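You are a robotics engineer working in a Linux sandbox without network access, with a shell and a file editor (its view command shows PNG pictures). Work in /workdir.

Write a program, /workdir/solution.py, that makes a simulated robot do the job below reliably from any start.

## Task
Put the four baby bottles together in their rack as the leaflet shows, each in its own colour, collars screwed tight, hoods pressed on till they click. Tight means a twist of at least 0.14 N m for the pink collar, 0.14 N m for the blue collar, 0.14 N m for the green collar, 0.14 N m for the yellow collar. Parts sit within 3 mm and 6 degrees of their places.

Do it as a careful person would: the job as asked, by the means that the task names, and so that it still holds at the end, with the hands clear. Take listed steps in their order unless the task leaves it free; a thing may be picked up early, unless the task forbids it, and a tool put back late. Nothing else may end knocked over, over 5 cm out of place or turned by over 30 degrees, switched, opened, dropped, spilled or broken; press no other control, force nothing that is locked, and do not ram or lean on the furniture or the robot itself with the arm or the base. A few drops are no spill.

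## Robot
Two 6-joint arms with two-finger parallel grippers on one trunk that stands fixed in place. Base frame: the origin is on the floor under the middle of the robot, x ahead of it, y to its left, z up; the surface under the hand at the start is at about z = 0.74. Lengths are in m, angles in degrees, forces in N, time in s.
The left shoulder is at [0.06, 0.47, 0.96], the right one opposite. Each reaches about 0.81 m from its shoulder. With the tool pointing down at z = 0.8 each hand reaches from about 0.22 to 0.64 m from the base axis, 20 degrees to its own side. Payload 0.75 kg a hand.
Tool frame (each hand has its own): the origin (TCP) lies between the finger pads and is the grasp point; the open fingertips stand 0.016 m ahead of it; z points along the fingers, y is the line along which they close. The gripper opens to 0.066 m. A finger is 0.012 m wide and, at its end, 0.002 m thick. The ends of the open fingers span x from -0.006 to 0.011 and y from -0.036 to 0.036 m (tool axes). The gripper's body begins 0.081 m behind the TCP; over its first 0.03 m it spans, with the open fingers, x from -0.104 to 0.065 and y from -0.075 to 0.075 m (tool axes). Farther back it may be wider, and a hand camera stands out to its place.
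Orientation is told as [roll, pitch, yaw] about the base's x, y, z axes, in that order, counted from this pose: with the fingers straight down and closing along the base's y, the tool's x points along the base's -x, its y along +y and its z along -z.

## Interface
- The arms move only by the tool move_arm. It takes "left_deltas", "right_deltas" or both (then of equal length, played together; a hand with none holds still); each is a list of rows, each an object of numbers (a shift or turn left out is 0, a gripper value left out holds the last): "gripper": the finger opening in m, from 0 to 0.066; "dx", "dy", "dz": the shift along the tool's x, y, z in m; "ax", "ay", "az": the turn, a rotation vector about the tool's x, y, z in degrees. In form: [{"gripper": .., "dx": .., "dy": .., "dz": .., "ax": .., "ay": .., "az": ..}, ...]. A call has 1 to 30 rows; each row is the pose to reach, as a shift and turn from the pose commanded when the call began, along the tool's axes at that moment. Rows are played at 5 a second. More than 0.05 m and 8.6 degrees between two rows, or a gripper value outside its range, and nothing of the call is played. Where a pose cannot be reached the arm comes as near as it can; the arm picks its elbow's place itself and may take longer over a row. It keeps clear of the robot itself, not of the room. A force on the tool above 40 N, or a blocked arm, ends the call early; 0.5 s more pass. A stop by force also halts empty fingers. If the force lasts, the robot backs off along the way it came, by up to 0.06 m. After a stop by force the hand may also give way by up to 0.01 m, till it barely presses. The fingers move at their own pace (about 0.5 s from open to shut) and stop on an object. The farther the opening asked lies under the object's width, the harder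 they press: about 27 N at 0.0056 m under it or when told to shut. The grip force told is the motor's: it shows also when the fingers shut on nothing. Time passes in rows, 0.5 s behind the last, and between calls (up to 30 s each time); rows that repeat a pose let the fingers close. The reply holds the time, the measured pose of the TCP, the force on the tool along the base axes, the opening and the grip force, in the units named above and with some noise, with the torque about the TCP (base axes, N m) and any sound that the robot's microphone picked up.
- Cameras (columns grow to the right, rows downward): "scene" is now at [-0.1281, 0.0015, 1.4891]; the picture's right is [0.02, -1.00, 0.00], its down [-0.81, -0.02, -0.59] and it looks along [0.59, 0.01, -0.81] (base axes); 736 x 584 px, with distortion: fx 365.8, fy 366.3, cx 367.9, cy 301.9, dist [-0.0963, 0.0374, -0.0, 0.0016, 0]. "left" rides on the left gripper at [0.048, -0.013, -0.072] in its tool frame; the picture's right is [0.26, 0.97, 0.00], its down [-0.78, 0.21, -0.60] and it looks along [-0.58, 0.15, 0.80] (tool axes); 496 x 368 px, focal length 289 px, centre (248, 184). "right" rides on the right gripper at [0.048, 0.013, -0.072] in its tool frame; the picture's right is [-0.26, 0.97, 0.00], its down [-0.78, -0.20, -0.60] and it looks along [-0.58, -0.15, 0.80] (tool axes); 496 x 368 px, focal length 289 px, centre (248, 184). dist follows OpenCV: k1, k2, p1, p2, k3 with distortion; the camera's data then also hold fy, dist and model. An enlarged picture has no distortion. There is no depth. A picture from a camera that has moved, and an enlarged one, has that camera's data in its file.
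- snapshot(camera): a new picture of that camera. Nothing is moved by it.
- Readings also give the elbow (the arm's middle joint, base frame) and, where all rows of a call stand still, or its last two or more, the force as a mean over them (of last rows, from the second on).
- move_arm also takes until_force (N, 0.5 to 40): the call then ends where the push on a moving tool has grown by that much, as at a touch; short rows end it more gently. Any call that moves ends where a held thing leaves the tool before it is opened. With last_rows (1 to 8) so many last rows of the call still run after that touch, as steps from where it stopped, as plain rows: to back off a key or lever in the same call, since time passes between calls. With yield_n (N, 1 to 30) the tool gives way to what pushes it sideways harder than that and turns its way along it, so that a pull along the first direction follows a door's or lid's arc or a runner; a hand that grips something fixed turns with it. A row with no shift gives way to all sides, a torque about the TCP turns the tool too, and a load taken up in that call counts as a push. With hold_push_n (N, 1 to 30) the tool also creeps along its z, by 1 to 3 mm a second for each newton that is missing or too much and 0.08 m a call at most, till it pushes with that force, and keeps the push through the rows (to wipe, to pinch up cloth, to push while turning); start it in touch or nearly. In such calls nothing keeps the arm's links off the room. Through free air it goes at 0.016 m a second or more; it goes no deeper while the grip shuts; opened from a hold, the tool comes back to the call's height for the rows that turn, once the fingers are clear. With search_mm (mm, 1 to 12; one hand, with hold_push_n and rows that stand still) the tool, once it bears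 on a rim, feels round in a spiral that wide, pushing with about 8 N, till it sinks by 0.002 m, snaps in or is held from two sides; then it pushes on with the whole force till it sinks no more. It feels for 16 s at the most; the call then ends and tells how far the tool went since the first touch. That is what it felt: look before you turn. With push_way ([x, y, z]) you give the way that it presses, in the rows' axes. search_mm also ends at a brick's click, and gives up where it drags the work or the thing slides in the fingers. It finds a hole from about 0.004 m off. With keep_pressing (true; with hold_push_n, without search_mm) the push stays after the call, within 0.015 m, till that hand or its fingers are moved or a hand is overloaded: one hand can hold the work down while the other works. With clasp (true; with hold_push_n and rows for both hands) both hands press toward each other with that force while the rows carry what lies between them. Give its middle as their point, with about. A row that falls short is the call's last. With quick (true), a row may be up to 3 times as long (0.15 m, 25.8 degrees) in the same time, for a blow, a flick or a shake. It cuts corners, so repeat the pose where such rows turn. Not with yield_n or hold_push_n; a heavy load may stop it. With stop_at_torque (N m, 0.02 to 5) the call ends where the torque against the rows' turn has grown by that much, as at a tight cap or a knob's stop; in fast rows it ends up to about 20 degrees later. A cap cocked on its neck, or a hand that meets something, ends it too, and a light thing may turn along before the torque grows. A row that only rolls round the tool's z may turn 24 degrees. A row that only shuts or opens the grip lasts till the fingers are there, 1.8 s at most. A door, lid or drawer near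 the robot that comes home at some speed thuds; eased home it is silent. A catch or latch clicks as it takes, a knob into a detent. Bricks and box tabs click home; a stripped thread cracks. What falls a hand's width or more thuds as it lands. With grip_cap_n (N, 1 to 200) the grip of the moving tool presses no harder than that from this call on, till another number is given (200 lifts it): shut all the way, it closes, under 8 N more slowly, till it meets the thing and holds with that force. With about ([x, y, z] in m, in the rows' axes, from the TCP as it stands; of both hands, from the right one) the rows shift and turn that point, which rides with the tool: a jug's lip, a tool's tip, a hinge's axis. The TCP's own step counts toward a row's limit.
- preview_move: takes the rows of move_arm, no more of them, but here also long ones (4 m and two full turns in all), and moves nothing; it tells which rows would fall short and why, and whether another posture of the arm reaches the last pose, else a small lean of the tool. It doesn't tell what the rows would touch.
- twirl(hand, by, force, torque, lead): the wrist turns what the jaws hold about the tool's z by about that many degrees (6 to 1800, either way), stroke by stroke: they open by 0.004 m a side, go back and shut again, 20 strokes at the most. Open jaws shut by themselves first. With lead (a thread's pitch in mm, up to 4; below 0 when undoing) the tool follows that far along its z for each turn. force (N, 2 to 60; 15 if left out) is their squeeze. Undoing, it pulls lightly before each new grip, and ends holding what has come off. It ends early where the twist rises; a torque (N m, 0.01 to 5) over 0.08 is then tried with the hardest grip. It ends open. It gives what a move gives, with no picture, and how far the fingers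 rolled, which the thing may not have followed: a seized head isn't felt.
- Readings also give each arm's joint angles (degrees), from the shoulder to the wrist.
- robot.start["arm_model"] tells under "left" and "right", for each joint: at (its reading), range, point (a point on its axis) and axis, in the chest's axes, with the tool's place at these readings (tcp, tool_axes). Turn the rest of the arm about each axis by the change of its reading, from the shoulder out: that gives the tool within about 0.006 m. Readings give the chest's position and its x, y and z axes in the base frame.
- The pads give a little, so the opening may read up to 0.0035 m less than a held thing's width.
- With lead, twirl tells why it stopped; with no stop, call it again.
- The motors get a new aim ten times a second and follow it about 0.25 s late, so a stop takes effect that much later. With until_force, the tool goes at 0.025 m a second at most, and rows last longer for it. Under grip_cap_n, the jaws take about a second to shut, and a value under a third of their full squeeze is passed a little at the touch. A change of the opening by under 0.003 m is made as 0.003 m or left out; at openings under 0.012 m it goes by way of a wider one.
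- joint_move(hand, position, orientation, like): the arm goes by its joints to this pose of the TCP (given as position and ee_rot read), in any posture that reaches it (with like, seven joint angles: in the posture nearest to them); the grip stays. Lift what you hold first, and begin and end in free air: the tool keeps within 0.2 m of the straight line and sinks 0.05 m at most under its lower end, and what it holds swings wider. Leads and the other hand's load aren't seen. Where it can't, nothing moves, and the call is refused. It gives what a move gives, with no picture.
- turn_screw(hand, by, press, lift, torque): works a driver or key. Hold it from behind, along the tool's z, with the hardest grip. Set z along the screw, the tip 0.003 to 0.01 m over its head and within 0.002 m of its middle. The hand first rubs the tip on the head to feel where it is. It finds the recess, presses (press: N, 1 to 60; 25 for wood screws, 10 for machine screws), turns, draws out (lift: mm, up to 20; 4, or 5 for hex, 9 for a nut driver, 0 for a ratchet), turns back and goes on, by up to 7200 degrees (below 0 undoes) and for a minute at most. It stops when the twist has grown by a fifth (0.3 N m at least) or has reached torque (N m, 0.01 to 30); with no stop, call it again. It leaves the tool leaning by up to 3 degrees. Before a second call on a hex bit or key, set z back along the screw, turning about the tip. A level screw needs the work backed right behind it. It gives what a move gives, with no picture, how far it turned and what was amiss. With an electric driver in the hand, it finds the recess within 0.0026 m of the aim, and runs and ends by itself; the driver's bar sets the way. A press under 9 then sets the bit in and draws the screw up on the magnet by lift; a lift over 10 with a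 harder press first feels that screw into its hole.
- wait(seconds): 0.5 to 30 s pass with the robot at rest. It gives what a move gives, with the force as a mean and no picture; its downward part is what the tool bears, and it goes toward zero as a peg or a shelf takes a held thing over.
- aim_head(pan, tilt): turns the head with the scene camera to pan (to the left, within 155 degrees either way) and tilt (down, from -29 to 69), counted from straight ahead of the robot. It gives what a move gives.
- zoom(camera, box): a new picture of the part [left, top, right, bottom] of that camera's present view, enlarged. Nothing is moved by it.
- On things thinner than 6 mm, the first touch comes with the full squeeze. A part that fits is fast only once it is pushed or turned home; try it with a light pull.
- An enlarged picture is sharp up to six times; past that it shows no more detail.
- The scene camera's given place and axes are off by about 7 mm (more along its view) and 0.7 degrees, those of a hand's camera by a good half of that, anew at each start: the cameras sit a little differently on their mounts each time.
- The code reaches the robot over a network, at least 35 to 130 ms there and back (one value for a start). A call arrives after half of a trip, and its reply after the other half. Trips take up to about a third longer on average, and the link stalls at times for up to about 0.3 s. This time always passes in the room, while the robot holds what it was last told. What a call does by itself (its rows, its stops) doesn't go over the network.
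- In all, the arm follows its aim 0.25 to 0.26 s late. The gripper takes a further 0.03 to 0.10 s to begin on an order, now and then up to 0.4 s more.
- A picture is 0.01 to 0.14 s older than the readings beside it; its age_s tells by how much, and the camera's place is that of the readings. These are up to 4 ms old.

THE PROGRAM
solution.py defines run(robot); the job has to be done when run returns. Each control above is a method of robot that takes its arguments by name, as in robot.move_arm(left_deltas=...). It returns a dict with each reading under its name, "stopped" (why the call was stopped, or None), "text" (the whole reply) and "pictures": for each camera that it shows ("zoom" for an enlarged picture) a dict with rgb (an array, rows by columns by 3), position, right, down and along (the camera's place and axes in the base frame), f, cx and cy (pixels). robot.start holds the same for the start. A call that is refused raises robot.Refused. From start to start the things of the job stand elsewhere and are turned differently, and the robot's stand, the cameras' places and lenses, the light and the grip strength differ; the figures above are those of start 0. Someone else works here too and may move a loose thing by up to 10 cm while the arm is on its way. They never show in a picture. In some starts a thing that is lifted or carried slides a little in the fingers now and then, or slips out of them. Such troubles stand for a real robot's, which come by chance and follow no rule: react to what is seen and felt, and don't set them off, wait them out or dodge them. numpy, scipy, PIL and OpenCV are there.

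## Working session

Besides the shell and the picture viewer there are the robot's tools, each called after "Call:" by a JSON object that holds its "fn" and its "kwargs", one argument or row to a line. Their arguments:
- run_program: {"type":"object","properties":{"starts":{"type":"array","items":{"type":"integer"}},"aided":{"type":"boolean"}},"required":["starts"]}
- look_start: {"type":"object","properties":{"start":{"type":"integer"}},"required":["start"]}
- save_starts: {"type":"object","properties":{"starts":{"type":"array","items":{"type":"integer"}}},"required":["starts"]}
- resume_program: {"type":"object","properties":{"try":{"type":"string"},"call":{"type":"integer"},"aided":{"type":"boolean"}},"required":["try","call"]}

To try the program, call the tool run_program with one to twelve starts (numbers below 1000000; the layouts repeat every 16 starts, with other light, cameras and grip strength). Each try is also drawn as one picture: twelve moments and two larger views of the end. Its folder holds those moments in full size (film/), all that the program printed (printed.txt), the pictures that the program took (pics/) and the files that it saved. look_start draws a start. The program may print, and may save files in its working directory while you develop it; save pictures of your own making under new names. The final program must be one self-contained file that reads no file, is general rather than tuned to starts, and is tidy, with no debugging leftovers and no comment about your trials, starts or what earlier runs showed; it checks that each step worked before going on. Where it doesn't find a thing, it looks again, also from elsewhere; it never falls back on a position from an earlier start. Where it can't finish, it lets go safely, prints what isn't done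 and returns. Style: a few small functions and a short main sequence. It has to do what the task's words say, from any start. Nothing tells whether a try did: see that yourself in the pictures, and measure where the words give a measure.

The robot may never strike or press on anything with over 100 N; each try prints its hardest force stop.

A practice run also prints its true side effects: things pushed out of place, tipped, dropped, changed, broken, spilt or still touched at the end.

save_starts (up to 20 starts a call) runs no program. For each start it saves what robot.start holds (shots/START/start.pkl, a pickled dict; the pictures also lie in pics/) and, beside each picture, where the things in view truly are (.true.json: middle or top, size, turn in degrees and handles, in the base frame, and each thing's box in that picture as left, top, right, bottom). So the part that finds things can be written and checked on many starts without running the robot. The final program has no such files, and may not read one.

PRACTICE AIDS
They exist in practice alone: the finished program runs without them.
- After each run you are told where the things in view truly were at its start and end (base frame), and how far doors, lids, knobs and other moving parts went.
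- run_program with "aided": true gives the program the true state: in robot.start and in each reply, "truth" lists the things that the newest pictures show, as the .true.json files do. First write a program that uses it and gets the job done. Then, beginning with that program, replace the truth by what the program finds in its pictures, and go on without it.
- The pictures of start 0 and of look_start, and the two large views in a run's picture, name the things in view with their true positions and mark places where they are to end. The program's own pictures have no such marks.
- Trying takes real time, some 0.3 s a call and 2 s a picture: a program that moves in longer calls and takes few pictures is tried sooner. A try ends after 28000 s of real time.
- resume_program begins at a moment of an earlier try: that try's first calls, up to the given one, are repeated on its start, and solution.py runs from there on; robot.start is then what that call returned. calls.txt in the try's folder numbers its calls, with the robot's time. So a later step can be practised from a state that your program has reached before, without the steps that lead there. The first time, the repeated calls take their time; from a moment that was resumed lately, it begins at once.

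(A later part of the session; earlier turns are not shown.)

```bash
cd /workdir && cat src/f_plan* src/g_bench*
```

```text
# ---------------------------------------------------------------- choosing grasps and ways

PAD = np.array([0.0025, 0, 0.010])
TIP_CORNERS = np.array([[0.0092, 0, 0.016], [-0.0042, 0, 0.016]])
SPINS = [Pose([0, 0, 0], turn(UP * angle)) for angle in range(0, 360, 15)]
PLAY = 0.007  # of each open finger beside what it is to grip
Grip = namedtuple('Grip', 'width height force')
FROM_ABOVE = dict(bottle=Grip(0.0376, 0.084, 12), vent=Grip(0.0144, 0.0475, 9), teat=Grip(0.0296, 0.005, 6),
                  collar=Grip(0.0528, 0.003, 16), hood=Grip(0.05, 0.022, 9))  # height: of the fingertips
FROM_ANY_SIDE = dict(bottle=[(Grip(0.051, 0.04, 12), 60, 120)], teat=[(Grip(0.0366, 0.001, 7), 70, 130)],
                     vent=[(Grip(0.0076, 0.018, 12), 70, 130), (Grip(0.037, 0.044, 9), 30, 130)],
                     collar=[(Grip(0.0528, 0.006, 16), 80, 180)], hood=[(Grip(0.052, 0.01, 9), 70, 180)])  # of the pads
MOST_TILT = 50  # a part that is held more aslant than this has to be passed to the other hand
SQUASH = dict(teat=np.array([1.05, 0.88, 1.03]))  # how a part gives in the fingers, which close along y
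Plan = namedtuple('Plan', 'cost arm part grip grasp')


def tool_on(height, tilt, tips=True):
    """The tool's pose in a part's axes: leaning off the axis by tilt, the fingertips or the pads at a height."""
    R = turn([0, -tilt, 0]) @ DOWNWARD
    return Pose(UP * (height - tips * ((TIP_CORNERS - PAD) @ R[2]).min()) - R @ PAD, R)


def all_round(frame, tool):
    return [frame @ spin @ tool for spin in SPINS]


def opening_for(width):
    return min(width + 2 * PLAY, OPEN)


def gripper_points(arm, width, play=0.):
    """Points on the fingers (the tips first), the body and the camera, in the tool's axes. The fingers take up the
    room from this width outward by their play."""
    fingers = [(PAD[0] + i * (0.0075 + 0.17 * s), side * (width / 2 + j * (play + 0.002 + 0.25 * s)), 0.016 - s)
               for s in (0, 0.008, 0.016, 0.025, 0.035, 0.05, 0.065, 0.08) for i in (-1, 0, 1) for j in (0, 1) for side in (-1, 1)]
    body = list(itertools.product(np.linspace(-0.104, 0.065, 9), np.linspace(-0.075, 0.075, 8), [-0.081]))
    wrist = list(itertools.product((-0.06, 0, 0.06), (-0.06, 0, 0.06), (-0.13, -0.2)))
    camera = arm.mount.out(np.array(list(itertools.product((-0.02, 0, 0.02), (-0.02, 0, 0.02), (0, -0.03)))))
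    return np.vstack([fingers, body, wrist, camera])


def columns_of(things):
    return np.vstack([[[9, 9, 0, TABLE]]] + [thing.columns() for thing in things])


def clearance(points, columns):
    aside = np.linalg.norm(points[:, None, :2] - columns[:, :2], axis=2) - columns[:, 2]
    return np.maximum(aside, points[:, 2:] - columns[:, 3]).min()


def pose_costs(arm, poses, width, things, wall=np.inf, lift=0.05):
    """How poor each pose is: stretched, twisted, or near to things, the table or whatever stands behind a wall."""
    R, p = np.array([pose.R for pose in poses]), np.array([pose.p for pose in poses])
    way = p + R @ WRIST - arm.shoulder
    stretch = np.maximum(np.linalg.norm(way, axis=1), np.linalg.norm(way + UP * lift, axis=1))
    twist = np.degrees(np.arccos(np.clip((R[:, :2, 1] * unit(way[:, 1::-1] * [-1, 1])).sum(1), -1, 1)))
    costs = np.where(stretch < REACH, np.maximum(stretch - 0.57, 0) * 200 + twist * 0.03, np.inf)
    columns = columns_of(t for t in things if norm((t.middle - p.mean(0))[:2]) < 0.26)
    local = gripper_points(arm, width, PLAY)
    for i in np.flatnonzero(costs < np.inf):
        points = poses[i].out(local)
        room = min(clearance(points, columns), points[48:, 2].min() - FLOOR - 0.008,
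                   (wall + 0.2 * (points[:, 2] - TABLE) - points[:, 0]).min(), 4 * (points[:, 2].min() - FLOOR) + 0.008)
        costs[i] += max(0.014 - room, 0) * 800 + 40 * (room < 0.001)
    return costs


def cheapest(arm, poses, costs):
    """The cheapest of the poses that the arm can take, with its cost."""
    for i in np.argsort(costs)[:30]:
        if costs[i] < np.inf and arm.posture(poses[i]) is not None:
            return costs[i], poses[i]
    return np.inf, None


def carried_points(arm):
    points = gripper_points(arm, arm.width)
    if arm.held:
        r, z = arm.held.shape.skin.T
        points = np.vstack([points] + [arm.held.pose.out(spin.out(np.c_[r, 0 * r, z])) for spin in SPINS[::3]])
    return points


def travel(arm, goal, things, opening=None):
    """Goes up, across above all things, and down to the goal."""
    top, points = columns_of(things)[:, 3].max(), carried_points(arm)
    stops = [arm.within_reach(pose.shifted(UP * max(top + 0.025 - pose.out(points)[:, 2].min(), 0))) for pose in (arm.pose, goal)]
    short = norm(goal.p - arm.pose.p) < 0.045 and norm(turn_of(goal.R @ arm.pose.R.T)) < 20
    arm.parked = False
    arm.glide(*([] if short else stops), arm.within_reach(goal), grip=opening)


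def viewpoint(arm, pose, part):
    """The pose, drawn back till the part lies well inside the hand camera's picture."""
    for _ in range(25):
        _, down, along = (pose @ arm.eye()).into(part.bulk)
        if down - part.shape.radius > -0.42 * along or pose.p[0] < 0.27:
            break
        pose = pose.shifted(unit(pose.R[:, 0] * [1, 1, 0]) * 0.01)
    return arm.within_reach(pose)


def park(arm, things):
    if not arm.parked:
        travel(arm, arm.facing(np.array([0.3, np.sign(arm.shoulder[1]) * 0.55, 1.04])), things)
    arm.parked = True


# ---------------------------------------------------------------- what stands where

class Bench:
    """The loose parts, the vent holders, and for each colour the stack that has grown on its ring."""

    def __init__(self, rig):
        self.rig, self.loose, self.holders, self.stacks = rig, [], [], {}
        self.edge, self.askew, self.done = 0.2, [], set()
        self.missed, self.decoys = [], []  # finds that a closer look did not bear out, once and twice
        self.failed, self.vacant = [], []  # grasps that did not work; spots that parts were taken from

    def carrier(self):
        return next((arm for arm in self.rig.arms if arm.held), None)

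    def find(self, kind, colours):
        """The loose parts of this kind that fit one of these stacks; those that sit askew on a stack come first."""
        return [part for part in self.askew or self.loose if part.kind == kind and part.colour in (kind, *colours)]

    def replace(self, part, found):
        self.loose, self.askew = ([found if other is part else other for other in parts if found or other is not part]
                                  for parts in (self.loose, self.askew))

    def things(self, *but):
        return [t for t in self.loose + self.holders + sum(self.stacks.values(), []) if not any(t is b for b in but)]

    @property
    def span(self):
        return self.edge, self.edge + 0.42

    @property
    def rack(self):
        """The pose of the rack's middle, at the rings' foot."""
        feet = np.array([stack[0].pose.p for stack in self.stacks.values()])
        spokes = (feet - feet.mean(0)) @ [1, 1j, 0]
        return Pose(feet.mean(0), turn(UP * np.angle(-(spokes ** 4).sum(), deg=True) / 4))

    def place_rack(self, pose):
        rack = self.rack
        for colour, stack in self.stacks.items():
            foot = pose.out(np.sign(rack.into(stack[0].pose.p)) * [0.045, 0.045, 0])
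            self.stacks[colour] = [part.shifted(foot - stack[0].pose.p) for part in stack]

    def wall(self, part):
        """The x behind which the leaflet may stand."""
        return max(self.edge + 0.35, part.middle[0] + 0.035)

    def go(self, arm, goal, opening=None):
        park(self.rig.other(arm), self.things())
        travel(arm, goal, self.things(), opening)

    def overview(self):
        for arm in self.rig.arms:
            park(arm, self.things())
        return [self.rig.look(np.array([0.48, y, 0.77]), 0.48) for y in (0.03, 0.36, -0.35)]

    def find_rack(self):
        for _ in range(3):
            view = self.overview()[0]
            rings = find_parts([view], ALL_PARTS[:4], [], (0.25, 0.75))
            if len(rings) == 4 and all(abs(norm(r.middle - np.mean([r.middle for r in rings], 0)) - 0.0636) < 0.008 for r in rings):
                self.stacks = {ring.colour: [ring] for ring in rings}
                return view
        raise Trouble('the rack is not to be seen')

    def follow_rack(self, view):
        """Finds the stacks again if they no longer stand where they stood."""
        parts = sum(self.stacks.values(), [])
        if len(parts) == 4:
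            self.find_rack()
        elif seek(view, parts, 0.004)[1] < 0.5:
            shift = seek(view, parts, 0.11)[0]
            for colour, stack in self.stacks.items():
                stack = [part.shifted(shift) for part in stack]
                shift_more = seek(view, stack, 0.02)[0]
                self.stacks[colour] = [part.shifted(shift_more) for part in stack]
            self.askew = []
        self.place_rack(self.rack)

    def refine_rack(self, view, others=()):
        """Puts the rack's place right from a picture: by little, unless it has clearly moved. False if it does not show."""
        self.place_rack(self.rack.shifted(UP * (RING_FOOT - self.rack.p[2])))
        rack, marks = self.rack, [part for stack in self.stacks.values() for part in stack[:-1][:1] + stack[-1:]]
        found, J, r = sightings(view, marks, 0.014, [*self.things(*marks), *others]), [], []
        for i, place, weight in found:
            J.append(weight @ view.pose.R.T @ np.c_[np.eye(3), np.radians(np.cross(UP, marks[i].middle - rack.p)) * 1000])
            r.append(weight @ (view.pose.into(marks[i].middle) - place) * 1000)
        for spread in ([8, 8, 0.6, 4], [1.3, 1.3, 0.6, 0.8]):
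            step = robust_step(np.vstack([np.diag(1 / np.array(spread)), *J]), np.concatenate([np.zeros(4), *r]))
            if norm(step) > 7:
                break
        self.place_rack(rack.turned(turn(UP * step[3]), rack.p).shifted(step[:3] / 1000))
        note('refine', None, None, ''.join(marks[i].kind[0] for i, _, _ in found), step)
        return len(found) > 1

    def survey(self):
        views, wanted = self.overview(), list(ALL_PARTS)
        self.follow_rack(views[0])
        known = sum(self.stacks.values(), self.askew)
        for part in known + [arm.held for arm in self.rig.arms if arm.held]:
            wanted.remove((part.kind, part.colour))
        self.loose = find_parts(views, wanted, known + self.decoys, self.span) + self.askew
        self.holders = [holder for view in views[::2] for holder in find_holders(view, self.span)]
        note('survey', views, self.things(), len(self.loose), 'of', len(wanted), len(self.holders))
        return views


def sightings(view, marks, radius, hiders=()):
    """Where the marks' middles lie in the camera's axes: (index, place, weight matrix) for each clear one."""
    shown = [mark for mark in marks if view.shows(view.pixel(mark.middle), 0)]
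    shift = seek(view, shown, radius, hiders)[0] if shown else np.zeros(3)
    marks, found = [mark.shifted(shift) for mark in marks], []
    for index, mark in enumerate(marks):
        if view.shows(view.pixel(mark.middle), 5):
            others = [*hiders, *(m for m in marks if m is not mark)]
            shift, score = seek(view, [mark], 0.002 + radius / 4, others)
            part, share, noise = fit([view], mark.shifted(shift), [10, 10, 10, 0.01, 0.01], others)
            if score > 0.45 and share > 0.55:
                noise = 4 * noise + dict(bottle=1.5, hood=0.8).get(part.kind, 0.3) ** 2 * np.eye(3)
                found.append((index, view.pose.into(part.middle), np.linalg.cholesky(np.linalg.inv(noise)).T @ view.pose.R))
    return found


def fingertips(arm, views):
    """The upper corners of the open fingers: where they are on the tool, and where its camera shows them."""
    lens, grey, found = views[0].seen_from(arm.eye()), np.sort([view.rgb.max(2) for view in views], 0)[-2].astype(np.uint8), []
    for side in (-1, 1):
        corner = TIP_CORNERS[0] + [0, side * OPEN / 2, 0]
        pixel, *along_edges = lens.pixel(corner + np.array([[0, 0, 0], [-0.01, 0, 0], [0.002, side * 0.004, -0.01]]))
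        left, top = (pixel - 35).astype(int)
        dark = cv2.threshold(grey[top:top + 70, left:left + 70], 0, 1, cv2.THRESH_BINARY_INV + cv2.THRESH_OTSU)[1]
        _, labels, boxes, _ = cv2.connectedComponentsWithStats(dark)
        points = np.argwhere(labels == 1 + boxes[1:, 4].argmax())[:, ::-1] + [left, top]
        found.append((corner, points[np.argsort(points @ unit(pixel - along_edges).sum(0))[-2:]].mean(0)))
    return lens, *map(np.array, zip(*found))


def adjust(rig, marks, seen, tips):
    """Finds the errors of the arms and the head, and the marks' places, that explain all sightings."""
    guess = np.r_[rig.left.errors, rig.right.errors, rig.errors, np.ravel([mark.middle * 1000 for mark in marks])]
    spread = np.r_[Arm.SPREAD, Arm.SPREAD, 5, 5, 12, 0.5, 0.5, 0.5]
    levels = 1000 * np.array([stances(mark.kind, True)[0][1] for mark in marks])
    leeway = np.array([0.5 if mark.kind == 'ring' else 2 for mark in marks])

    def misses(x):
        errors, middles = {rig.left: x[:17], rig.right: x[17:34]}, x[40:].reshape(-1, 3)
        out = [x[:40] / spread, (middles[:, 2] - levels) / leeway, (x[40:] - guess[40:]) / 30]
        for view, found in seen:
            arm = view.arm
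            eye = arm.real(view.q, errors[arm])[0] @ arm.eye(errors[arm]) if arm else rig.eye(x[34:40])
            out += [weight @ (eye.into(middles[i] / 1000) - place) * 1000 for i, place, weight in found]
        for arm, (lens, corners, pixels) in tips.items():
            out += list((lens.seen_from(arm.eye(errors[arm])).pixel(corners) - pixels) / 0.7)
        return np.concatenate(out)

    x = guess
    for _ in range(3):
        r = misses(x)
        x = x + robust_step(np.array([misses(x + 0.01 * e) - r for e in np.eye(len(x))]).T / 0.01, r)
    rig.left.errors, rig.right.errors, rig.errors = x[:17], x[17:34], x[34:40]
    note('adjust', None, None, [len(f) for _, f in seen], np.percentile(abs(misses(x)[40 + 4 * len(marks):]), [50, 90, 100]), x[34:40], misses(x)[-8:] * 0.7)
    return [mark.shifted(middle / 1000 - mark.middle) for mark, middle in zip(marks, x[40:].reshape(-1, 3))]


def calibrate(bench):
    """Looks at the parts from many poses, to learn how far the arms' and cameras' readings are off."""
    rig, views = bench.rig, bench.survey()
    rings = [stack[0] for stack in bench.stacks.values()]
    marks = rings + [part for part in bench.loose if part.kind != 'vent' and part.pose.lean < 1]
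    seen = [(view, sightings(view, marks, 0.003)) for view in views]
    rack, tips = bench.rack.p, {}
    for arm in rig.arms:
        own = np.mean([mark.middle for mark in marks if (mark.middle[1] - rack[1]) * arm.shoulder[1] > 0], 0)
        for count, (point, reach, z, tilt, roll) in enumerate((
                (rack, 0.52, 0.95, 0, 0), (rack, 0.58, 0.9, 15, 0), (rack, 0.54, 0.91, 0, 80), (rack, 0.54, 0.91, 0, -80),
                (own, 0.5, 0.94, 0, -90), (own, 0.42, 0.94, 0, 0), (own, 0.5, 0.94, 0, 90), (own, 0.44, 0.93, 25, 0))):
            way = (point - arm.shoulder) * [1, 1, 0]
            point = arm.shoulder * [1, 1, 0] + unit(way) * min(norm(way), reach) + UP * z
            bench.go(arm, arm.facing(np.minimum(point, [bench.edge + 0.26, 9, 9]), tilt, roll=roll), OPEN)
            view = arm.look()
            seen.append((view, sightings(view, marks, 0.06 if count < 2 else 0.03)))
            note('cal', view, marks, len(seen[-1][1]))
            if count == 7:
                tips[arm] = fingertips(arm, [view for view, _ in seen[-8:]])
            if count in (0, 1, 3, 7):
                marks = adjust(rig, marks, seen, tips)
        if sum(len(found) > 0 for view, found in seen if view.arm is arm) < 5:
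            raise Trouble(f'the {arm.side} hand\'s camera makes out too few parts')


def look_round(bench):
    """Finds the rack, the table's edge and the parts, before and after the calibration."""
    rig = bench.rig
    rig.call('aim_head', pan=0, tilt=48)
    rig.head = rig.robot.snapshot(camera='scene')['pictures']['scene']
    for step in (calibrate, Bench.survey):
        view = bench.find_rack()
        middles = np.array([stack[0].middle for stack in bench.stacks.values()])
        bench.edge = table_edge(view, (middles[:, 0].min() - 0.055, middles[:, 1].mean()))
        step(bench)
    bench.edge = max(bench.edge, min(part.middle[0] for part in bench.loose) - 0.1)
```

```bash
cd /workdir && cat src/h_handle* src/i_work* src/z_main*
```

```text
# ---------------------------------------------------------------- picking up

SEATS = dict(bottle=-0.0005, vent=0.0553, teat=0.045, collar=-0.0078, hood=0.0145)  # above the foot of the part below


def seat_of(bench, kind, colour):
    return Pose(bench.stacks[colour][-1].pose.p + UP * SEATS[kind])


def put_costs(bench, arm, kind, colour, tool):
    poses = all_round(seat_of(bench, kind, colour), tool)
    return poses, pose_costs(arm, poses, FROM_ABOVE[kind].width, bench.things(*bench.stacks[colour]))


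def grasps(kind, standing):
    """The grips for a part that stands or has fallen, each with a tilt and the tool's pose on the part."""
    for tilt in range(0, 46, 5) if standing else (*range(25, MOST_TILT, 5), *range(-25, -MOST_TILT, -5)):
        yield FROM_ABOVE[kind], tilt, tool_on(FROM_ABOVE[kind].height, tilt)
    for grip, least, most in [] if standing else FROM_ANY_SIDE[kind]:
        for tilt in (*range(least, most + 1, 10), *range(-least, -most - 1, -10)):
            yield grip, tilt, tool_on(grip.height, tilt, tips=False)


def plans(bench, arm, parts, colours, standing):
    """The ways to take one of the parts, each with the cost of the grasp and of getting the part to its place."""
    for grip, tilt, tool in grasps(parts[0].kind, standing):
        direct = abs(tilt) <= MOST_TILT
        puts = {c: put_costs(bench, arm, parts[0].kind, c, tool)[1].min() for c in colours if direct}
        for part in parts:
            cost = (min(puts[c] for c in colours if part.colour in (c, part.kind)) + 0.12 * abs(tilt - 12) if direct
                    else 20 + 0.3 * max(90 - abs(tilt), 0)) + 5 * (grip is not FROM_ABOVE[part.kind])
            poses = [pose for pose in all_round(part.pose, tool) if pose.lean > 130]
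            for pose, more in zip(poses, pose_costs(arm, poses, grip.width, bench.things(part), bench.wall(part)) if poses else ()):
                more += 30 * sum(norm(pose.p - failed.p) < 0.012 and norm(turn_of(pose.R @ failed.R.T)) < 25 for failed in bench.failed)
                yield Plan(cost + more + (0 if standing else 0.1 * (180 - pose.lean) + 15 * abs(pose.R[2, 1])), arm, part, grip, pose)


def best_plan(bench, parts, colours):
    options = []
    for arm, standing in itertools.product(bench.rig.arms, (True, False)):
        near = [part for part in parts if norm(part.middle - arm.shoulder) < 0.8 and (part.pose.lean < 35) == standing]
        options += plans(bench, arm, near, colours, standing) if near else []
    for plan in sorted(options, key=lambda plan: plan.cost)[:60]:
        if plan.cost < np.inf and plan.arm.posture(plan.grasp) is not None:
            return plan
    raise Trouble(f'there is no way to take the {parts[0]}')


def examine(bench, plan):
    """Looks at the part from above its grasp, and gives it as it is found there."""
    arm, part = plan.arm, plan.part
    top = max(part.columns()[:, 3].max(), FLOOR + 0.065)
    bench.go(arm, viewpoint(arm, plan.grasp.shifted(UP * (top + 0.02 - plan.grasp.out(TIP_CORNERS)[:, 2].min())), part), OPEN)
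    view, others = arm.look(), bench.things(part)
    pixels = view.pixel(part.bulk + np.array(list(itertools.product(np.arange(-0.03, 0.03, 0.0025), repeat=2))) @ np.eye(3)[:2])
    shift, score = seek(view, [part], 0.012, others)
    options = [(part.shifted(shift), score, 0)]
    if part.kind == 'vent' and part.middle[2] < 0.8 or part.pose.lean > 35:
        options += [guess[:3] for guess in guesses(view, part.kind, part.colour, pixels, part.kind == 'vent', others)]
    fits = [fit([view], found, [5, 5, 2.5, 8, 4] if found.pose.lean > 1 else [5, 5, 2, 0.1, 0.1], others)[:2] + (score,)
            for found, score, _ in options]
    found, share, score = max(fits, key=lambda f: f[1] + f[2])
    note('examine', view, found, ' '.join(f'({f[0].pose.lean:.0f} {f[0].pose.p[2]:.3f} {f[1]:.2f} {f[2]:.2f})' for f in fits), (found.middle - part.middle) * 1000)
    if score < 0.45 or share < 0.4:
        bench.replace(part, None)
        (bench.decoys if any(norm(part.middle - other.middle) < 0.01 for other in bench.missed) else bench.missed).append(part)
        raise Trouble(f'the {part} is not where it was')
    bench.replace(part, found)
    return found


def take_hold(arm, part, grip, grasp, back, others=()):
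    """Comes in to the grasp from this far back, with a last look on the way, and shuts the fingers.
    Gives whether they hold the part."""
    arm.glide(grasp.shifted(back))
    arm.grip(opening_for(grip.width), grip_cap_n=200)
    found, share, _ = fit([arm.look()], part, [1.5, 1.5, 1, 0.3, 0.3], others)
    note('last', arm.view, found, round(share, 2), (found.bulk - part.bulk) * 1000, arm.width)
    if share < 0.25:
        raise Trouble(f'the {part} is no longer there')
    grasp = grasp.shifted(found.bulk - part.bulk)
    arm.settle(grasp.shifted(back), 0.0015, 3)
    arm.glide(grasp, step=0.008)
    arm.settle(grasp, 0.0015, 2)
    note('at', None, None, (arm.pose.p - grasp.p) * 1000, arm.force)
    reached = norm(arm.pose.p - grasp.p) < 0.0055
    if reached:
        arm.grip(0, grip_cap_n=grip.force)
    note('shut', None, None, arm.width)
    if not reached or not -0.0055 - 0.002 * (part.kind in SQUASH) < arm.width - grip.width < (-0.0015 if part.kind in SQUASH else 0.005):
        arm.grip(opening_for(grip.width))
        arm.move(grasp.shifted(back), step=0.01)
        return False
    held = arm.pose.inv() @ found.pose
    held = held @ Pose([0, 0, 0], turn(UP * (heading(held.R[1]) - 90)))
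    held = held.shifted([0, -held.out(UP * grip.height)[1], 0])
    arm.held, arm.held_width = Part(part.kind, part.colour, held, SQUASH.get(part.kind, 1.)), arm.width
    return True


def held_from_above(arm):
    return arm.held.pose.lean > 180 - MOST_TILT - 7


def check_hold(arm, others):
    """Looks how the part sits in the fingers, as it may have slid."""
    view, part = arm.look(), arm.load
    found, share, _ = fit([view], part, [1, 0.4, 1, 0.3, 0.4], others, axes=part.pose.R)
    slid = part.shifted(seek(view, [part], 0.012, others, part.pose.R.T[::2])[0])
    slid, better, _ = fit([view], slid, [3, 0.6, 4, 0.6, 5], others, (7, 5, 3, 2, 1.5, 1.5), part, part.pose.R)
    note('hold', view, found, round(share, 2), part.pose.R.T @ (found.pose.p - part.pose.p) * 1000, round(better, 2), part.pose.R.T @ (slid.pose.p - part.pose.p) * 1000, turn_of(slid.pose.R @ part.pose.R.T) @ part.pose.R, arm.width)
    arm.held = part.at(arm.pose.inv() @ (slid if better > share + 0.1 else found).pose)
    return view


def take(bench, parts, colours):
    """Picks up the handiest of the parts. Gives the arm that holds it."""
    plan = best_plan(bench, parts, colours)
    for _ in range(3):
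        before = plan
        plan = best_plan(bench, [examine(bench, plan)], colours)
        note('plan', None, plan.part, plan.arm.side, round(plan.cost, 1), round(180 - plan.grasp.lean), plan.grip.width, round(180 - (plan.part.pose.inv() @ plan.grasp).lean))
        if plan.arm is before.arm and norm(plan.grasp.p - before.grasp.p) < 0.012 and norm(turn_of(plan.grasp.R @ before.grasp.R.T)) < 35:
            break
    _, arm, part, grip, grasp = plan
    back = part.pose.axis * (part.shape.height - grip.height + 0.008) if part.pose.lean < 35 else -grasp.axis * 0.03
    if plan.arm is not before.arm or norm(turn_of(grasp.R @ arm.pose.R.T)) > 35:
        bench.go(arm, grasp.shifted(back + UP * 0.02))
    elif arm.pose.p[2] > grasp.p[2] + back[2] + 0.02:
        arm.glide(arm.within_reach(grasp.shifted(back * [1, 1, 0] + UP * (arm.pose.p[2] - grasp.p[2]))))
    if not take_hold(arm, part, grip, grasp, back, bench.things(part)):
        bench.failed.append(grasp)
        raise Trouble(f'the fingers do not get hold of the {part}')
    bench.replace(part, None)
    if part.in_holder:
        bench.holders.append(Part('holder', None, Pose([*part.pose.p[:2], FLOOR])))
    elif part.middle[2] < FLOOR + 0.06:
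        bench.vacant.append(part.middle)
    arm.glide(arm.within_reach(arm.pose.shifted(UP * 0.05)), step=0.012)
    check_hold(arm, bench.things())
    return arm


def meeting(bench, giver, taker, colours):
    """The giver's pose in free air, and the taker's pose on the part, in which it gets the part from above its top."""
    kind, options = giver.held.kind, []
    grip, mine = FROM_ABOVE[kind], giver.held.pose.inv()
    giver_points = cKDTree(mine.out(gripper_points(giver, giver.width, PLAY / 2)))
    frames = [Pose([min(bench.edge + 0.14, 0.44), 0, 0.99], turn([-np.sign(taker.shoulder[1]) * lean, 0, 0])) for lean in range(0, 101, 25)]

    def strains(arm, poses):
        return pose_costs(arm, poses, 0.03, bench.things(), bench.edge + 0.35, 0) + [
            12 * (1 + pose.axis[2]) + 8 * pose.axis[1] * np.sign(arm.shoulder[1]) for pose in poses]

    gives = [(frame, all_round(frame, mine), strains(giver, all_round(frame, mine))) for frame in frames]
    for tilt in (10, 20, 30, 40, -10, -20, -30, -40):
        tool = tool_on(grip.height, tilt)
        cost = min(put_costs(bench, taker, kind, c, tool)[1].min() for c in colours if giver.held.colour in (c, kind)) + 0.1 * abs(tilt - 15)
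        gaps = np.array([giver_points.query((spin @ tool).out(gripper_points(taker, grip.width, PLAY)))[0] for spin in SPINS])
        tight = np.maximum(0.01 - gaps.min(1), 0) * 2000 + np.maximum(0.045 - gaps[:, 60:].min(1), 0) * 400
        tight[gaps[:, 60:].min(1) < 0.028] = np.inf
        for frame, poses, a in gives:
            takes = all_round(frame, tool)
            b = strains(taker, takes)
            options += [(cost + a[i] + b[j] + tight[j - i], poses[i], takes[j], SPINS[j - i] @ tool)
                        for i, j in itertools.product(range(len(SPINS)), repeat=2)]
    for cost, give, get, tool in sorted(options, key=lambda option: option[0])[:300]:
        if cost < np.inf and giver.posture(give) is not None and taker.posture(get) is not None:
            note('meeting', None, giver.held, round(cost, 1), round(180 - mine.lean), round(180 - tool.lean), round(np.degrees(np.arccos(give.axis @ get.axis))), giver.posture(give), taker.posture(get))
            return give, tool
    raise Trouble(f'the hands cannot pass the {giver.held}')


def hand_over(bench, giver, colours):
    """Passes a part that was picked up lying to the other hand. Gives that arm."""
    taker, grip = bench.rig.other(giver), FROM_ABOVE[giver.held.kind]
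    give, tool = meeting(bench, giver, taker, colours)
    bench.go(giver, give)
    check_hold(giver, [])
    part, views = giver.load, []
    back = -(part.pose @ tool).axis * (part.shape.height - grip.height + 0.014)
    travel(taker, (part.pose @ tool).shifted(back + unit(back) * 0.07), bench.things(), OPEN)
    for extra in (0.025, 0):
        taker.glide((part.pose @ tool).shifted(back + unit(back) * extra), step=0.015)
        views.append(taker.look())
        shift, score = seek(views[-1], [part], 0.012, (), part.pose.R.T[:2])
        part, share, _ = fit(views, part.shifted(shift), [5, 5, 5, 5, 5])
        note('offered', views[-1], part, round(share, 2), (part.pose.p - giver.load.pose.p) * 1000, turn_of(part.pose.R @ giver.load.pose.R.T))
    if share < 0.4 or not take_hold(taker, part, grip, part.pose @ tool, back):
        raise Trouble(f'the {taker.side} hand does not get hold of the {part}')
    giver.held = None
    giver.grip(opening_for(giver.width))
    giver.glide(giver.pose.shifted(-giver.pose.axis * 0.06), step=0.012)
    giver.glide(giver.within_reach(giver.pose.shifted([0, np.sign(giver.shoulder[1]) * 0.1, 0])))
    park(giver, bench.things())
    check_hold(taker, [])
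    return taker


# ---------------------------------------------------------------- putting in place

def locate(bench, view, colour, others=()):
    """Puts the rack's place right from a picture, and then that of one stack's top part. Gives how well that fits."""
    if not bench.refine_rack(view, others):
        raise Trouble('the rack is not where it was')
    top = bench.stacks[colour][-1]
    found, share, _ = fit([view], top, [1.5, 1.5, 0.5, 0.1, 0.1], [*bench.things(top), *others])
    note('locate', view, found, round(share, 2), (found.pose.p - top.pose.p) * 1000)
    if share > 0.5 and top.kind not in ('ring', 'bottle'):
        bench.stacks[colour][-1] = top.shifted((found.pose.p - top.pose.p) * [1, 1, 0])
    return share


def side_view(arm, pose, target):
    """A pose near this one from which the target shows past the fingers and what they hold."""
    def worth(option):
        eye = option @ arm.eye()
        points = target.outline(eye.p, [arm.held.at(option @ arm.held.pose)])[0]
        shown = arm.view.sees(arm.view.seen_from(eye).pixel(points)[None]).sum() if len(points) else 0
        return shown / (len(target.outline(eye.p)[0]) + 1) - 2.5 * norm(option.p - pose.p)
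    return max((viewpoint(arm, pose.shifted(pose.R @ [x, y, 0] * [1, 1, 0]), target)
                for x in (0, 0.03, 0.06) for y in (-0.07, -0.05, -0.03, 0, 0.03, 0.05, 0.07)), key=worth)


def put(bench, arm, colours):
    """Sets the held part on the stack where it belongs."""
    kind = arm.held.kind

    def aim(colour):
        poses, costs = put_costs(bench, arm, kind, colour, arm.held.pose.inv())
        return (*cheapest(arm, poses, costs + [0.5 * (norm(turn_of(p.R @ arm.pose.R.T)) > 10) for p in poses]), colour)

    cost, pose, colour = min((aim(c) for c in colours if arm.held.colour in (c, kind)), key=lambda a: a[0])
    if pose is None:
        raise Trouble(f'the {arm.held} cannot be brought to its place')
    seat = seat_of(bench, kind, colour)
    clear = max(part.columns()[:, 3].max() for part in bench.stacks[colour]) - seat.p[2] + 0.006
    top = max(thing.columns()[:, 3].max() for thing in bench.things() if norm((thing.middle - seat.p)[:2]) < 0.25)
    bench.go(arm, side_view(arm, pose.shifted(UP * (top + 0.015 - seat.p[2])), bench.stacks[colour][-1]))
    view = check_hold(arm, bench.things())
    locate(bench, view, colour, [arm.load])
    seat, pose = seat_of(bench, kind, colour), aim(colour)[1]
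    if pose is None:
        raise Trouble(f'the {arm.held} cannot be brought to its place')
    arm.move(arm.within_reach(pose.shifted(UP * (arm.pose.p[2] - pose.p[2]))), pose.shifted(UP * clear), step=0.02)
    arm.settle(pose.shifted(UP * clear), 0.0008, 4, arm.held.pose.p)
    note('above', None, None, (arm.load.pose.p - seat.p) * 1000)
    lower(arm, pose, seat, clear)
    let_go(arm, max(SHAPES[kind].height - FROM_ABOVE[kind].height, 0.02) + 0.015)
    if not check_seat(bench, arm, kind, colour):
        raise Trouble(f'the {kind} does not sit on the {colour} stack')


def lower(arm, pose, seat, clear):
    """Lowers the held part till it bears; if it hangs on a rim, rocks it in."""
    arm.move(pose, step=0.005)
    arm.move(pose, pose, push=3)
    note('down', arm.look(), arm.load, (arm.load.pose.p - seat.p) * 1000, arm.force)
    for radius in (0.002, 0.004):
        if arm.load.pose.p[2] - seat.p[2] > 0.004:
            arm.move(*[pose.shifted(spin.out(np.array([radius, 0, 0]))) for spin in SPINS[::2]], pose, push=2)
< truncated lines 264-279 >
...aken, or else behind the rack."""
    spots = [bench.origin.p, bench.rack.p + [0.135, np.sign(arm.shoulder[1]) * 0.04, 0]]
    places = [Pose([*spot[:2], FLOOR + 0.002]) for spot in spots] if held_from_above(arm) else [bench.origin]
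    for place in places[-1:] if bench.origin.p[2] > FLOOR + 0.005 else places:
        poses = all_round(place, arm.held.pose.inv())
        cost, pose = cheapest(arm, poses, pose_costs(arm, poses, arm.width + 0.014, bench.things()))
        if cost < 60:
            bench.go(arm, pose.shifted(UP * 0.06))
            arm.move(pose, step=0.008)
            return let_go(arm, 0.06)
    raise Trouble(f'there is no place to set the {arm.held} down')


def leaning(part):
    """The ways a part may sit askew."""
    pivot = part.bulk if part.kind == 'vent' else part.pose.p
    return [part.at(part.pose.turned(turn(spin.R[:, 0] * lean), pivot).shifted(UP * lean * 0.00012))
            for lean in dict(vent=(10, 20), teat=(13, 26), collar=(10,)).get(part.kind, ()) for spin in SPINS[::2]]


def check_seat(bench, arm, kind, colour):
    """Looks whether such a part sits well on the stack; in doubt, from a second side. One that sits askew counts as loose."""
    part, others, views = Part(kind, kind if kind in TINTS else colour, seat_of(bench, kind, colour)), bench.things(), []
    pose = arm.pose.shifted(UP * 0.01)
    for yaw in (0, 50 * np.sign(arm.shoulder[1])):
        arm.move(viewpoint(arm, pose.turned(turn(UP * yaw), pose.p), part), grip=OPEN)
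        views.append(arm.look())
        shift = seek(views[0], [part], 0.003, others)[0]
        seated, share, _ = fit(views, part.shifted(shift), [2, 2, 1.5] + [1.5 if leaning(part) else 0.1] * 2, others, prior=part)
        options = sorted(((option, *seek(views[0], [option], 0.003, others)) for option in leaning(part)), key=lambda o: -o[2])
        found, most = max([(seated, share + 0.1)] + [fit(views, option.shifted(shift), [3, 3, 3, 5, 5], others)[:2]
                                                     for option, shift, _ in options[:2]], key=lambda f: f[1])
        well = found.pose.lean < 7 and norm(found.bulk - part.bulk) < 0.006
        note('seat', views[-1], found, round(share, 2), round(most, 2), (found.bulk - part.bulk) * 1000, round(found.pose.lean, 1))
        if well and most > 0.7:
            break
    if well and most > 0.4:
        bench.stacks[colour].append(part)
    elif most > 0.5:
        bench.askew.append(found)
    return well and most > 0.4


# ---------------------------------------------------------------- drawing the rack within reach

WALL = Grip(0.007, 0.006, 20)


def rack_goal(bench):
    """A place near the table's edge, as near to the robot's middle as the trays leave room for."""
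    rack, ys = bench.rack.p, np.array([part.middle[1] for part in bench.loose])
    right, left = ys[ys < rack[1]].max(initial=-1) + 0.15, ys[ys > rack[1]].min(initial=1) - 0.15
    return Pose([bench.edge + 0.085, np.clip(0, right, left) if right < left else (right + left) / 2, rack[2]])


def pinch_plan(bench, goal):
    """The arm, a ring's colour, and a pinch on that ring's wall by which the rack can be drawn to the goal."""
    shift, options = goal @ bench.rack.inv(), []
    for arm, (colour, (ring,)), tilt in itertools.product(bench.rig.arms, bench.stacks.items(), range(0, 56, 5)):
        pinches = [grasp for side in (-1, 1) for grasp in all_round(ring.pose, tool_on(WALL.height, tilt).shifted([0, side * 0.029, 0]))]
        costs = pose_costs(arm, pinches, WALL.width, bench.things(ring))
        costs += pose_costs(arm, [shift @ grasp for grasp in pinches], WALL.width, bench.loose)
        options += [(cost + 0.15 * abs(tilt - 10), arm, colour, grasp) for cost, grasp in zip(costs, pinches) if cost < np.inf]
    for _, arm, colour, grasp in sorted(options, key=lambda option: option[0])[:100]:
        first, last = arm.posture(grasp), arm.posture(shift @ grasp)
        if first is not None and last is not None and abs(last - first).max() < 120:
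            return arm, colour, bench.rack.inv() @ grasp
    raise Trouble('the rack is out of reach')


def draw_rack(bench):
    """Slides the empty rack to where both hands reach all of its rings."""
    for _ in range(4):
        goal = rack_goal(bench)
        note('rack', None, None, bench.rack.p, heading(bench.rack.R[:, 0]), goal.p, bench.edge)
        if norm(goal.p - bench.rack.p) < 0.018:
            return
        arm, colour, tool = pinch_plan(bench, goal)
        bench.go(arm, viewpoint(arm, (bench.rack @ tool).shifted(UP * 0.09), bench.stacks[colour][0]), OPEN)
        locate(bench, arm.look(), colour)
        rack, ring = bench.rack, bench.stacks[colour][0]
        arm.glide(arm.within_reach((rack @ tool).shifted(UP * 0.07)))
        if not take_hold(arm, ring, WALL, rack @ tool, UP * 0.022, bench.things(ring)):
            raise Trouble('the fingers do not get hold of the rack')
        arm.held = None
        arm.move(*[Pose(rack.p + share * (goal.p - rack.p) * [1, 1, 0], turn(turn_of(rack.R) * (1 - share))) @ tool
                   for share in np.linspace(0.1, 1, 10)], step=0.008)
        note('drawn', None, None, arm.side, round(180 - tool.lean), (arm.pose.p - (goal @ tool).p) * 1000, arm.force, arm.held_width, arm.width)
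        let_go(arm, 0.04)
        bench.survey()


# ---------------------------------------------------------------- screwing and pressing

LEDGE = 0.0135  # the step of a collar above its foot: the fingertips bear on it, and later the hood
THREAD = 0.0055  # how far a collar goes down till it seats
PITCH = 0.004
TIGHT = 0.2  # N m as read, which leaves a margin for the reading's friction and noise


def bearing(height, tilt):
    """The tool's pose in a part's axes in which its fingertips bear on a face at this height."""
    tool = tool_on(height, tilt)
    tip = tool.out(np.array([PAD[0] + min(tilt, 10) * 0.0004, 0, 0.016]))
    return tool.shifted(-tip * [1, 1, 0])


def stroke_plan(bench, colour):
    """The arm, the tool's pose on the collar, and the angles of the longest stroke round the bottle."""
    stack, options = bench.stacks[colour], []
    for arm, tilt in itertools.product(bench.rig.arms, range(0, 31, 5)):
        tool, middle = bearing(LEDGE, tilt), heading(stack[-1].pose.p - arm.shoulder)
        for half in range(120, 19, -10):
            angles = middle + np.arange(half, -half - 1, -5)
            poses = [Pose(stack[-1].pose.p, turn(UP * angle)) @ tool for angle in angles[::2]]
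            if max(map(arm.stretch, poses)) < 0.588:
                cost = pose_costs(arm, poses, 0.04, bench.things(*stack), lift=0).max()
                if cost < 20 and all(arm.posture(pose) is not None for pose in (poses[0], poses[-1])):
                    options.append((300 / half + 0.4 * tilt + 0.3 * cost, arm, tool, angles))
                    break
    if not options:
        raise Trouble(f'the {stack[-1]} is out of reach')
    return min(options, key=lambda option: option[0])[1:]


def grip_collar(arm, pose):
    """Sets the fingertips on the collar's step and grips what stands above it."""
    for _ in range(3):
        arm.move(pose.shifted(UP * 0.009))
        arm.grip(0.0505, grip_cap_n=200)
        arm.settle(pose.shifted(UP * 0.009), 0.001, 3)
        arm.move(pose, step=0.005)
        arm.move(pose, push=3)
        arm.grip(0, grip_cap_n=200)
        note('ledge', None, None, (arm.pose.p - pose.p) * 1000, arm.width, arm.force)
        if 0.04 < arm.width < 0.047:
            return
        arm.grip(0.056)
    raise Trouble('the fingers do not find the collar\'s step')


def stroke(arm, poses, push):
    """Turns the collar through the poses, pressing the bottle into its ring so that it does not turn along.
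    Gives the number of poses passed and the twist at the end."""
    arm.move(poses[0], push=push / 2)
    arm.move(poses[0], push=push)
    for first in range(1, len(poses), 8):
        reply = arm.move(*poses[first:first + 8], push=push, stop_at_torque=0.25)
        note('turn', None, None, first, push, (arm.pose.p - poses[first:first + 8][-1].p) * 1000, round(arm.twist, 2), arm.force, arm.width, reply['stopped'])
        if reply['stopped'] or -arm.twist > TIGHT + 0.05:
            break
    return min(first + 8, len(poses)) - 1, -arm.twist


def screw(bench, colour):
    """Screws a collar down, stroke by stroke, till it is tight."""
    arm, tool, angles = stroke_plan(bench, colour)
    hover = Pose(bench.stacks[colour][-1].pose.p + UP * 0.06, turn(UP * angles.mean())) @ tool
    bench.go(arm, viewpoint(arm, hover, bench.stacks[colour][-1]), OPEN)
    locate(bench, arm.look(), colour)
    *_, teat, collar = bench.stacks[colour]
    seated = np.r_[collar.pose.p[:2], teat.pose.p[2] + SEATS['collar'] - THREAD]
    note('strokes', None, collar, arm.side, round(180 - tool.lean), len(angles) * 5 - 5)
    arm.move(hover)
    turned, foot = 0, collar.pose.p[2]
    while turned < 1300:
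        heights = np.maximum(foot - np.arange(len(angles)) * PITCH / 72, seated[2])
        poses = [Pose([*seated[:2], z], turn(UP * angle)) @ tool for z, angle in zip(heights, angles)]
        arm.move(*[pose.shifted(UP * 0.011) for pose in poses[len(poses) // 2 if not turned else passed::-4]])
        grip_collar(arm, poses[0])
        passed, twist = stroke(arm, poses, 12 if turned + 5 * len(angles) < 400 else 24 if turned < 800 else 30)
        turned, foot = turned + 5 * passed, heights[passed]
        above = (arm.pose @ tool.inv()).p[2] - seated[2]
        note('stroke', None, None, turned, round(above * 1000, 1), round(twist, 2))
        let_go(arm, 0.009, 0.054)
        if twist > TIGHT and above < 0.0025:
            bench.stacks[colour][-1] = collar.at(Pose(seated))
            bench.done.add(str(collar))
            return
    raise Trouble(f'the {collar} does not get tight')


def press(bench, colour):
    """Presses a hood down with the fingertips till it clicks."""
    rig, stack, options = bench.rig, bench.stacks[colour], []
    for arm, tilt in itertools.product(rig.arms, range(0, 41, 5)):
        poses = all_round(stack[-1].pose, bearing(stack[-1].shape.height, tilt))
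        cost, pose = cheapest(arm, poses, pose_costs(arm, poses, 0.01, bench.things(*stack)))
        options.append((cost + 0.4 * tilt - 2 * (not arm.parked), arm, pose))
    _, arm, pose = min(options, key=lambda option: option[0])
    if pose is None:
        raise Trouble(f'the {stack[-1]} is out of reach')
    foot = stack[-1].pose.p
    bench.go(arm, viewpoint(arm, pose.shifted(UP * 0.03), stack[-1]), OPEN)
    locate(bench, arm.look(), colour)
    pose, clicks = pose.shifted(bench.stacks[colour][-1].pose.p - foot), rig.clicks
    arm.move(pose.shifted(UP * 0.01))
    arm.grip(0.016, grip_cap_n=200)
    arm.settle(pose.shifted(UP * 0.01), 0.0015, 3)
    arm.move(pose, step=0.005)
    for push in (6, 12, 18, 24, 29, 33):
        stopped = arm.move(pose, pose, push=push)['stopped']
        note('press', None, None, arm.side, round(180 - pose.lean), push, (arm.pose.p - pose.p) * 1000, arm.force, rig.clicks - clicks, stopped)
        if stopped or rig.clicks > clicks:
            break
    arm.move(pose, pose.shifted(UP * 0.03), step=0.01)
    if rig.clicks == clicks:
        raise Trouble(f'the {stack[-1]} does not click')
    bench.done.add(str(stack[-1]))


# ---------------------------------------------------------------- the job

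ORDER = ('ring', 'bottle', 'vent', 'teat', 'collar', 'hood')
FASTEN = dict(collar=screw, hood=press)


def unfastened(bench, colour):
    top = bench.stacks[colour][-1]
    return top.kind in FASTEN and str(top) not in bench.done


def search(bench, kind, colours):
    """Looks for a missing part: on the stacks, and with the hands' cameras all over the table."""
    bench.decoys = []
    for colour in colours:
        seat = seat_of(bench, kind, colour).p
        arm = min(bench.rig.arms, key=lambda arm: norm(arm.shoulder - seat))
        bench.go(arm, arm.within_reach(arm.facing(seat + UP * (SHAPES[kind].height + 0.04), 10)))
        if check_seat(bench, arm, kind, colour) or bench.askew:
            return
    for arm, (x, y) in itertools.product(bench.rig.arms, ((0.2, 0.05), (0.1, 0.22), (0.2, 0.35), (0.1, 0.5))):
        bench.go(arm, arm.within_reach(arm.facing(np.array([bench.edge + x, np.sign(arm.shoulder[1]) * y, 1.0]), -10)), OPEN)
        bench.loose += find_parts([arm.look()], {(kind, kind if kind in TINTS else c) for c in colours}, bench.things(), bench.span)
        note('search', arm.view, bench.things())
        if bench.find(kind, colours):
            return
    raise Trouble(f'no {kind} is to be seen')


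def next_move(bench, kind):
    """Does the next thing for this step of the leaflet. Gives False if there is nothing left."""
    for colour in COLOURS:
        if bench.stacks[colour][-1].kind == kind and unfastened(bench, colour):
            FASTEN[kind](bench, colour)
            return True
    colours = [c for c in COLOURS if len(bench.stacks[c]) == ORDER.index(kind) and not unfastened(bench, c)]
    if colours:
        if bench.carrier() or bench.find(kind, colours):
            arm = bench.carrier() or take(bench, bench.find(kind, colours), colours)
            put(bench, arm if held_from_above(arm) else hand_over(bench, arm, colours), colours)
        else:
            search(bench, kind, colours)
    return bool(colours)


def recover(bench, give_up):
    """Frees the hands after a trouble and looks anew; a part that is still held is set down only on giving up."""
    for arm in bench.rig.arms:
        if not arm.held and not arm.parked:
            let_go(arm, 0.02)
        elif arm.held and give_up:
            set_down(bench, arm)
    bench.survey()


def persist(bench, work, troubles):
    """Repeats the work as long as it says there is more, through up to this many troubles."""
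    in_a_row = 0
    while troubles and in_a_row < 6:
        try:
            if in_a_row and bench.stacks:
                recover(bench, in_a_row % 2 == 0)
            if not work(bench):
                return True
            in_a_row = 0
        except (Trouble, bench.rig.robot.Refused) as trouble:
            print(f'Trouble: {trouble}.')
            troubles, in_a_row = troubles - 1, in_a_row + 1
    return False


def run(robot):
    bench = Bench(Rig(robot))
    if persist(bench, look_round, 3):
        persist(bench, draw_rack, 4)
        for kind in ORDER[1:]:
            persist(bench, lambda bench: next_move(bench, kind), 14)
            persist(bench, lambda bench: recover(bench, True), 3)
    for colour in COLOURS:
        stack = bench.stacks.get(colour, [None])
        lacks = [f'{stack[-1].kind} not fastened'] * (len(stack) > 1 and unfastened(bench, colour))
        lacks += [f'no {kind}' for kind in ORDER[len(stack):]]
        print(f'{colour}: ' + ('not done: ' + ', '.join(lacks) if lacks else 'done'))
```

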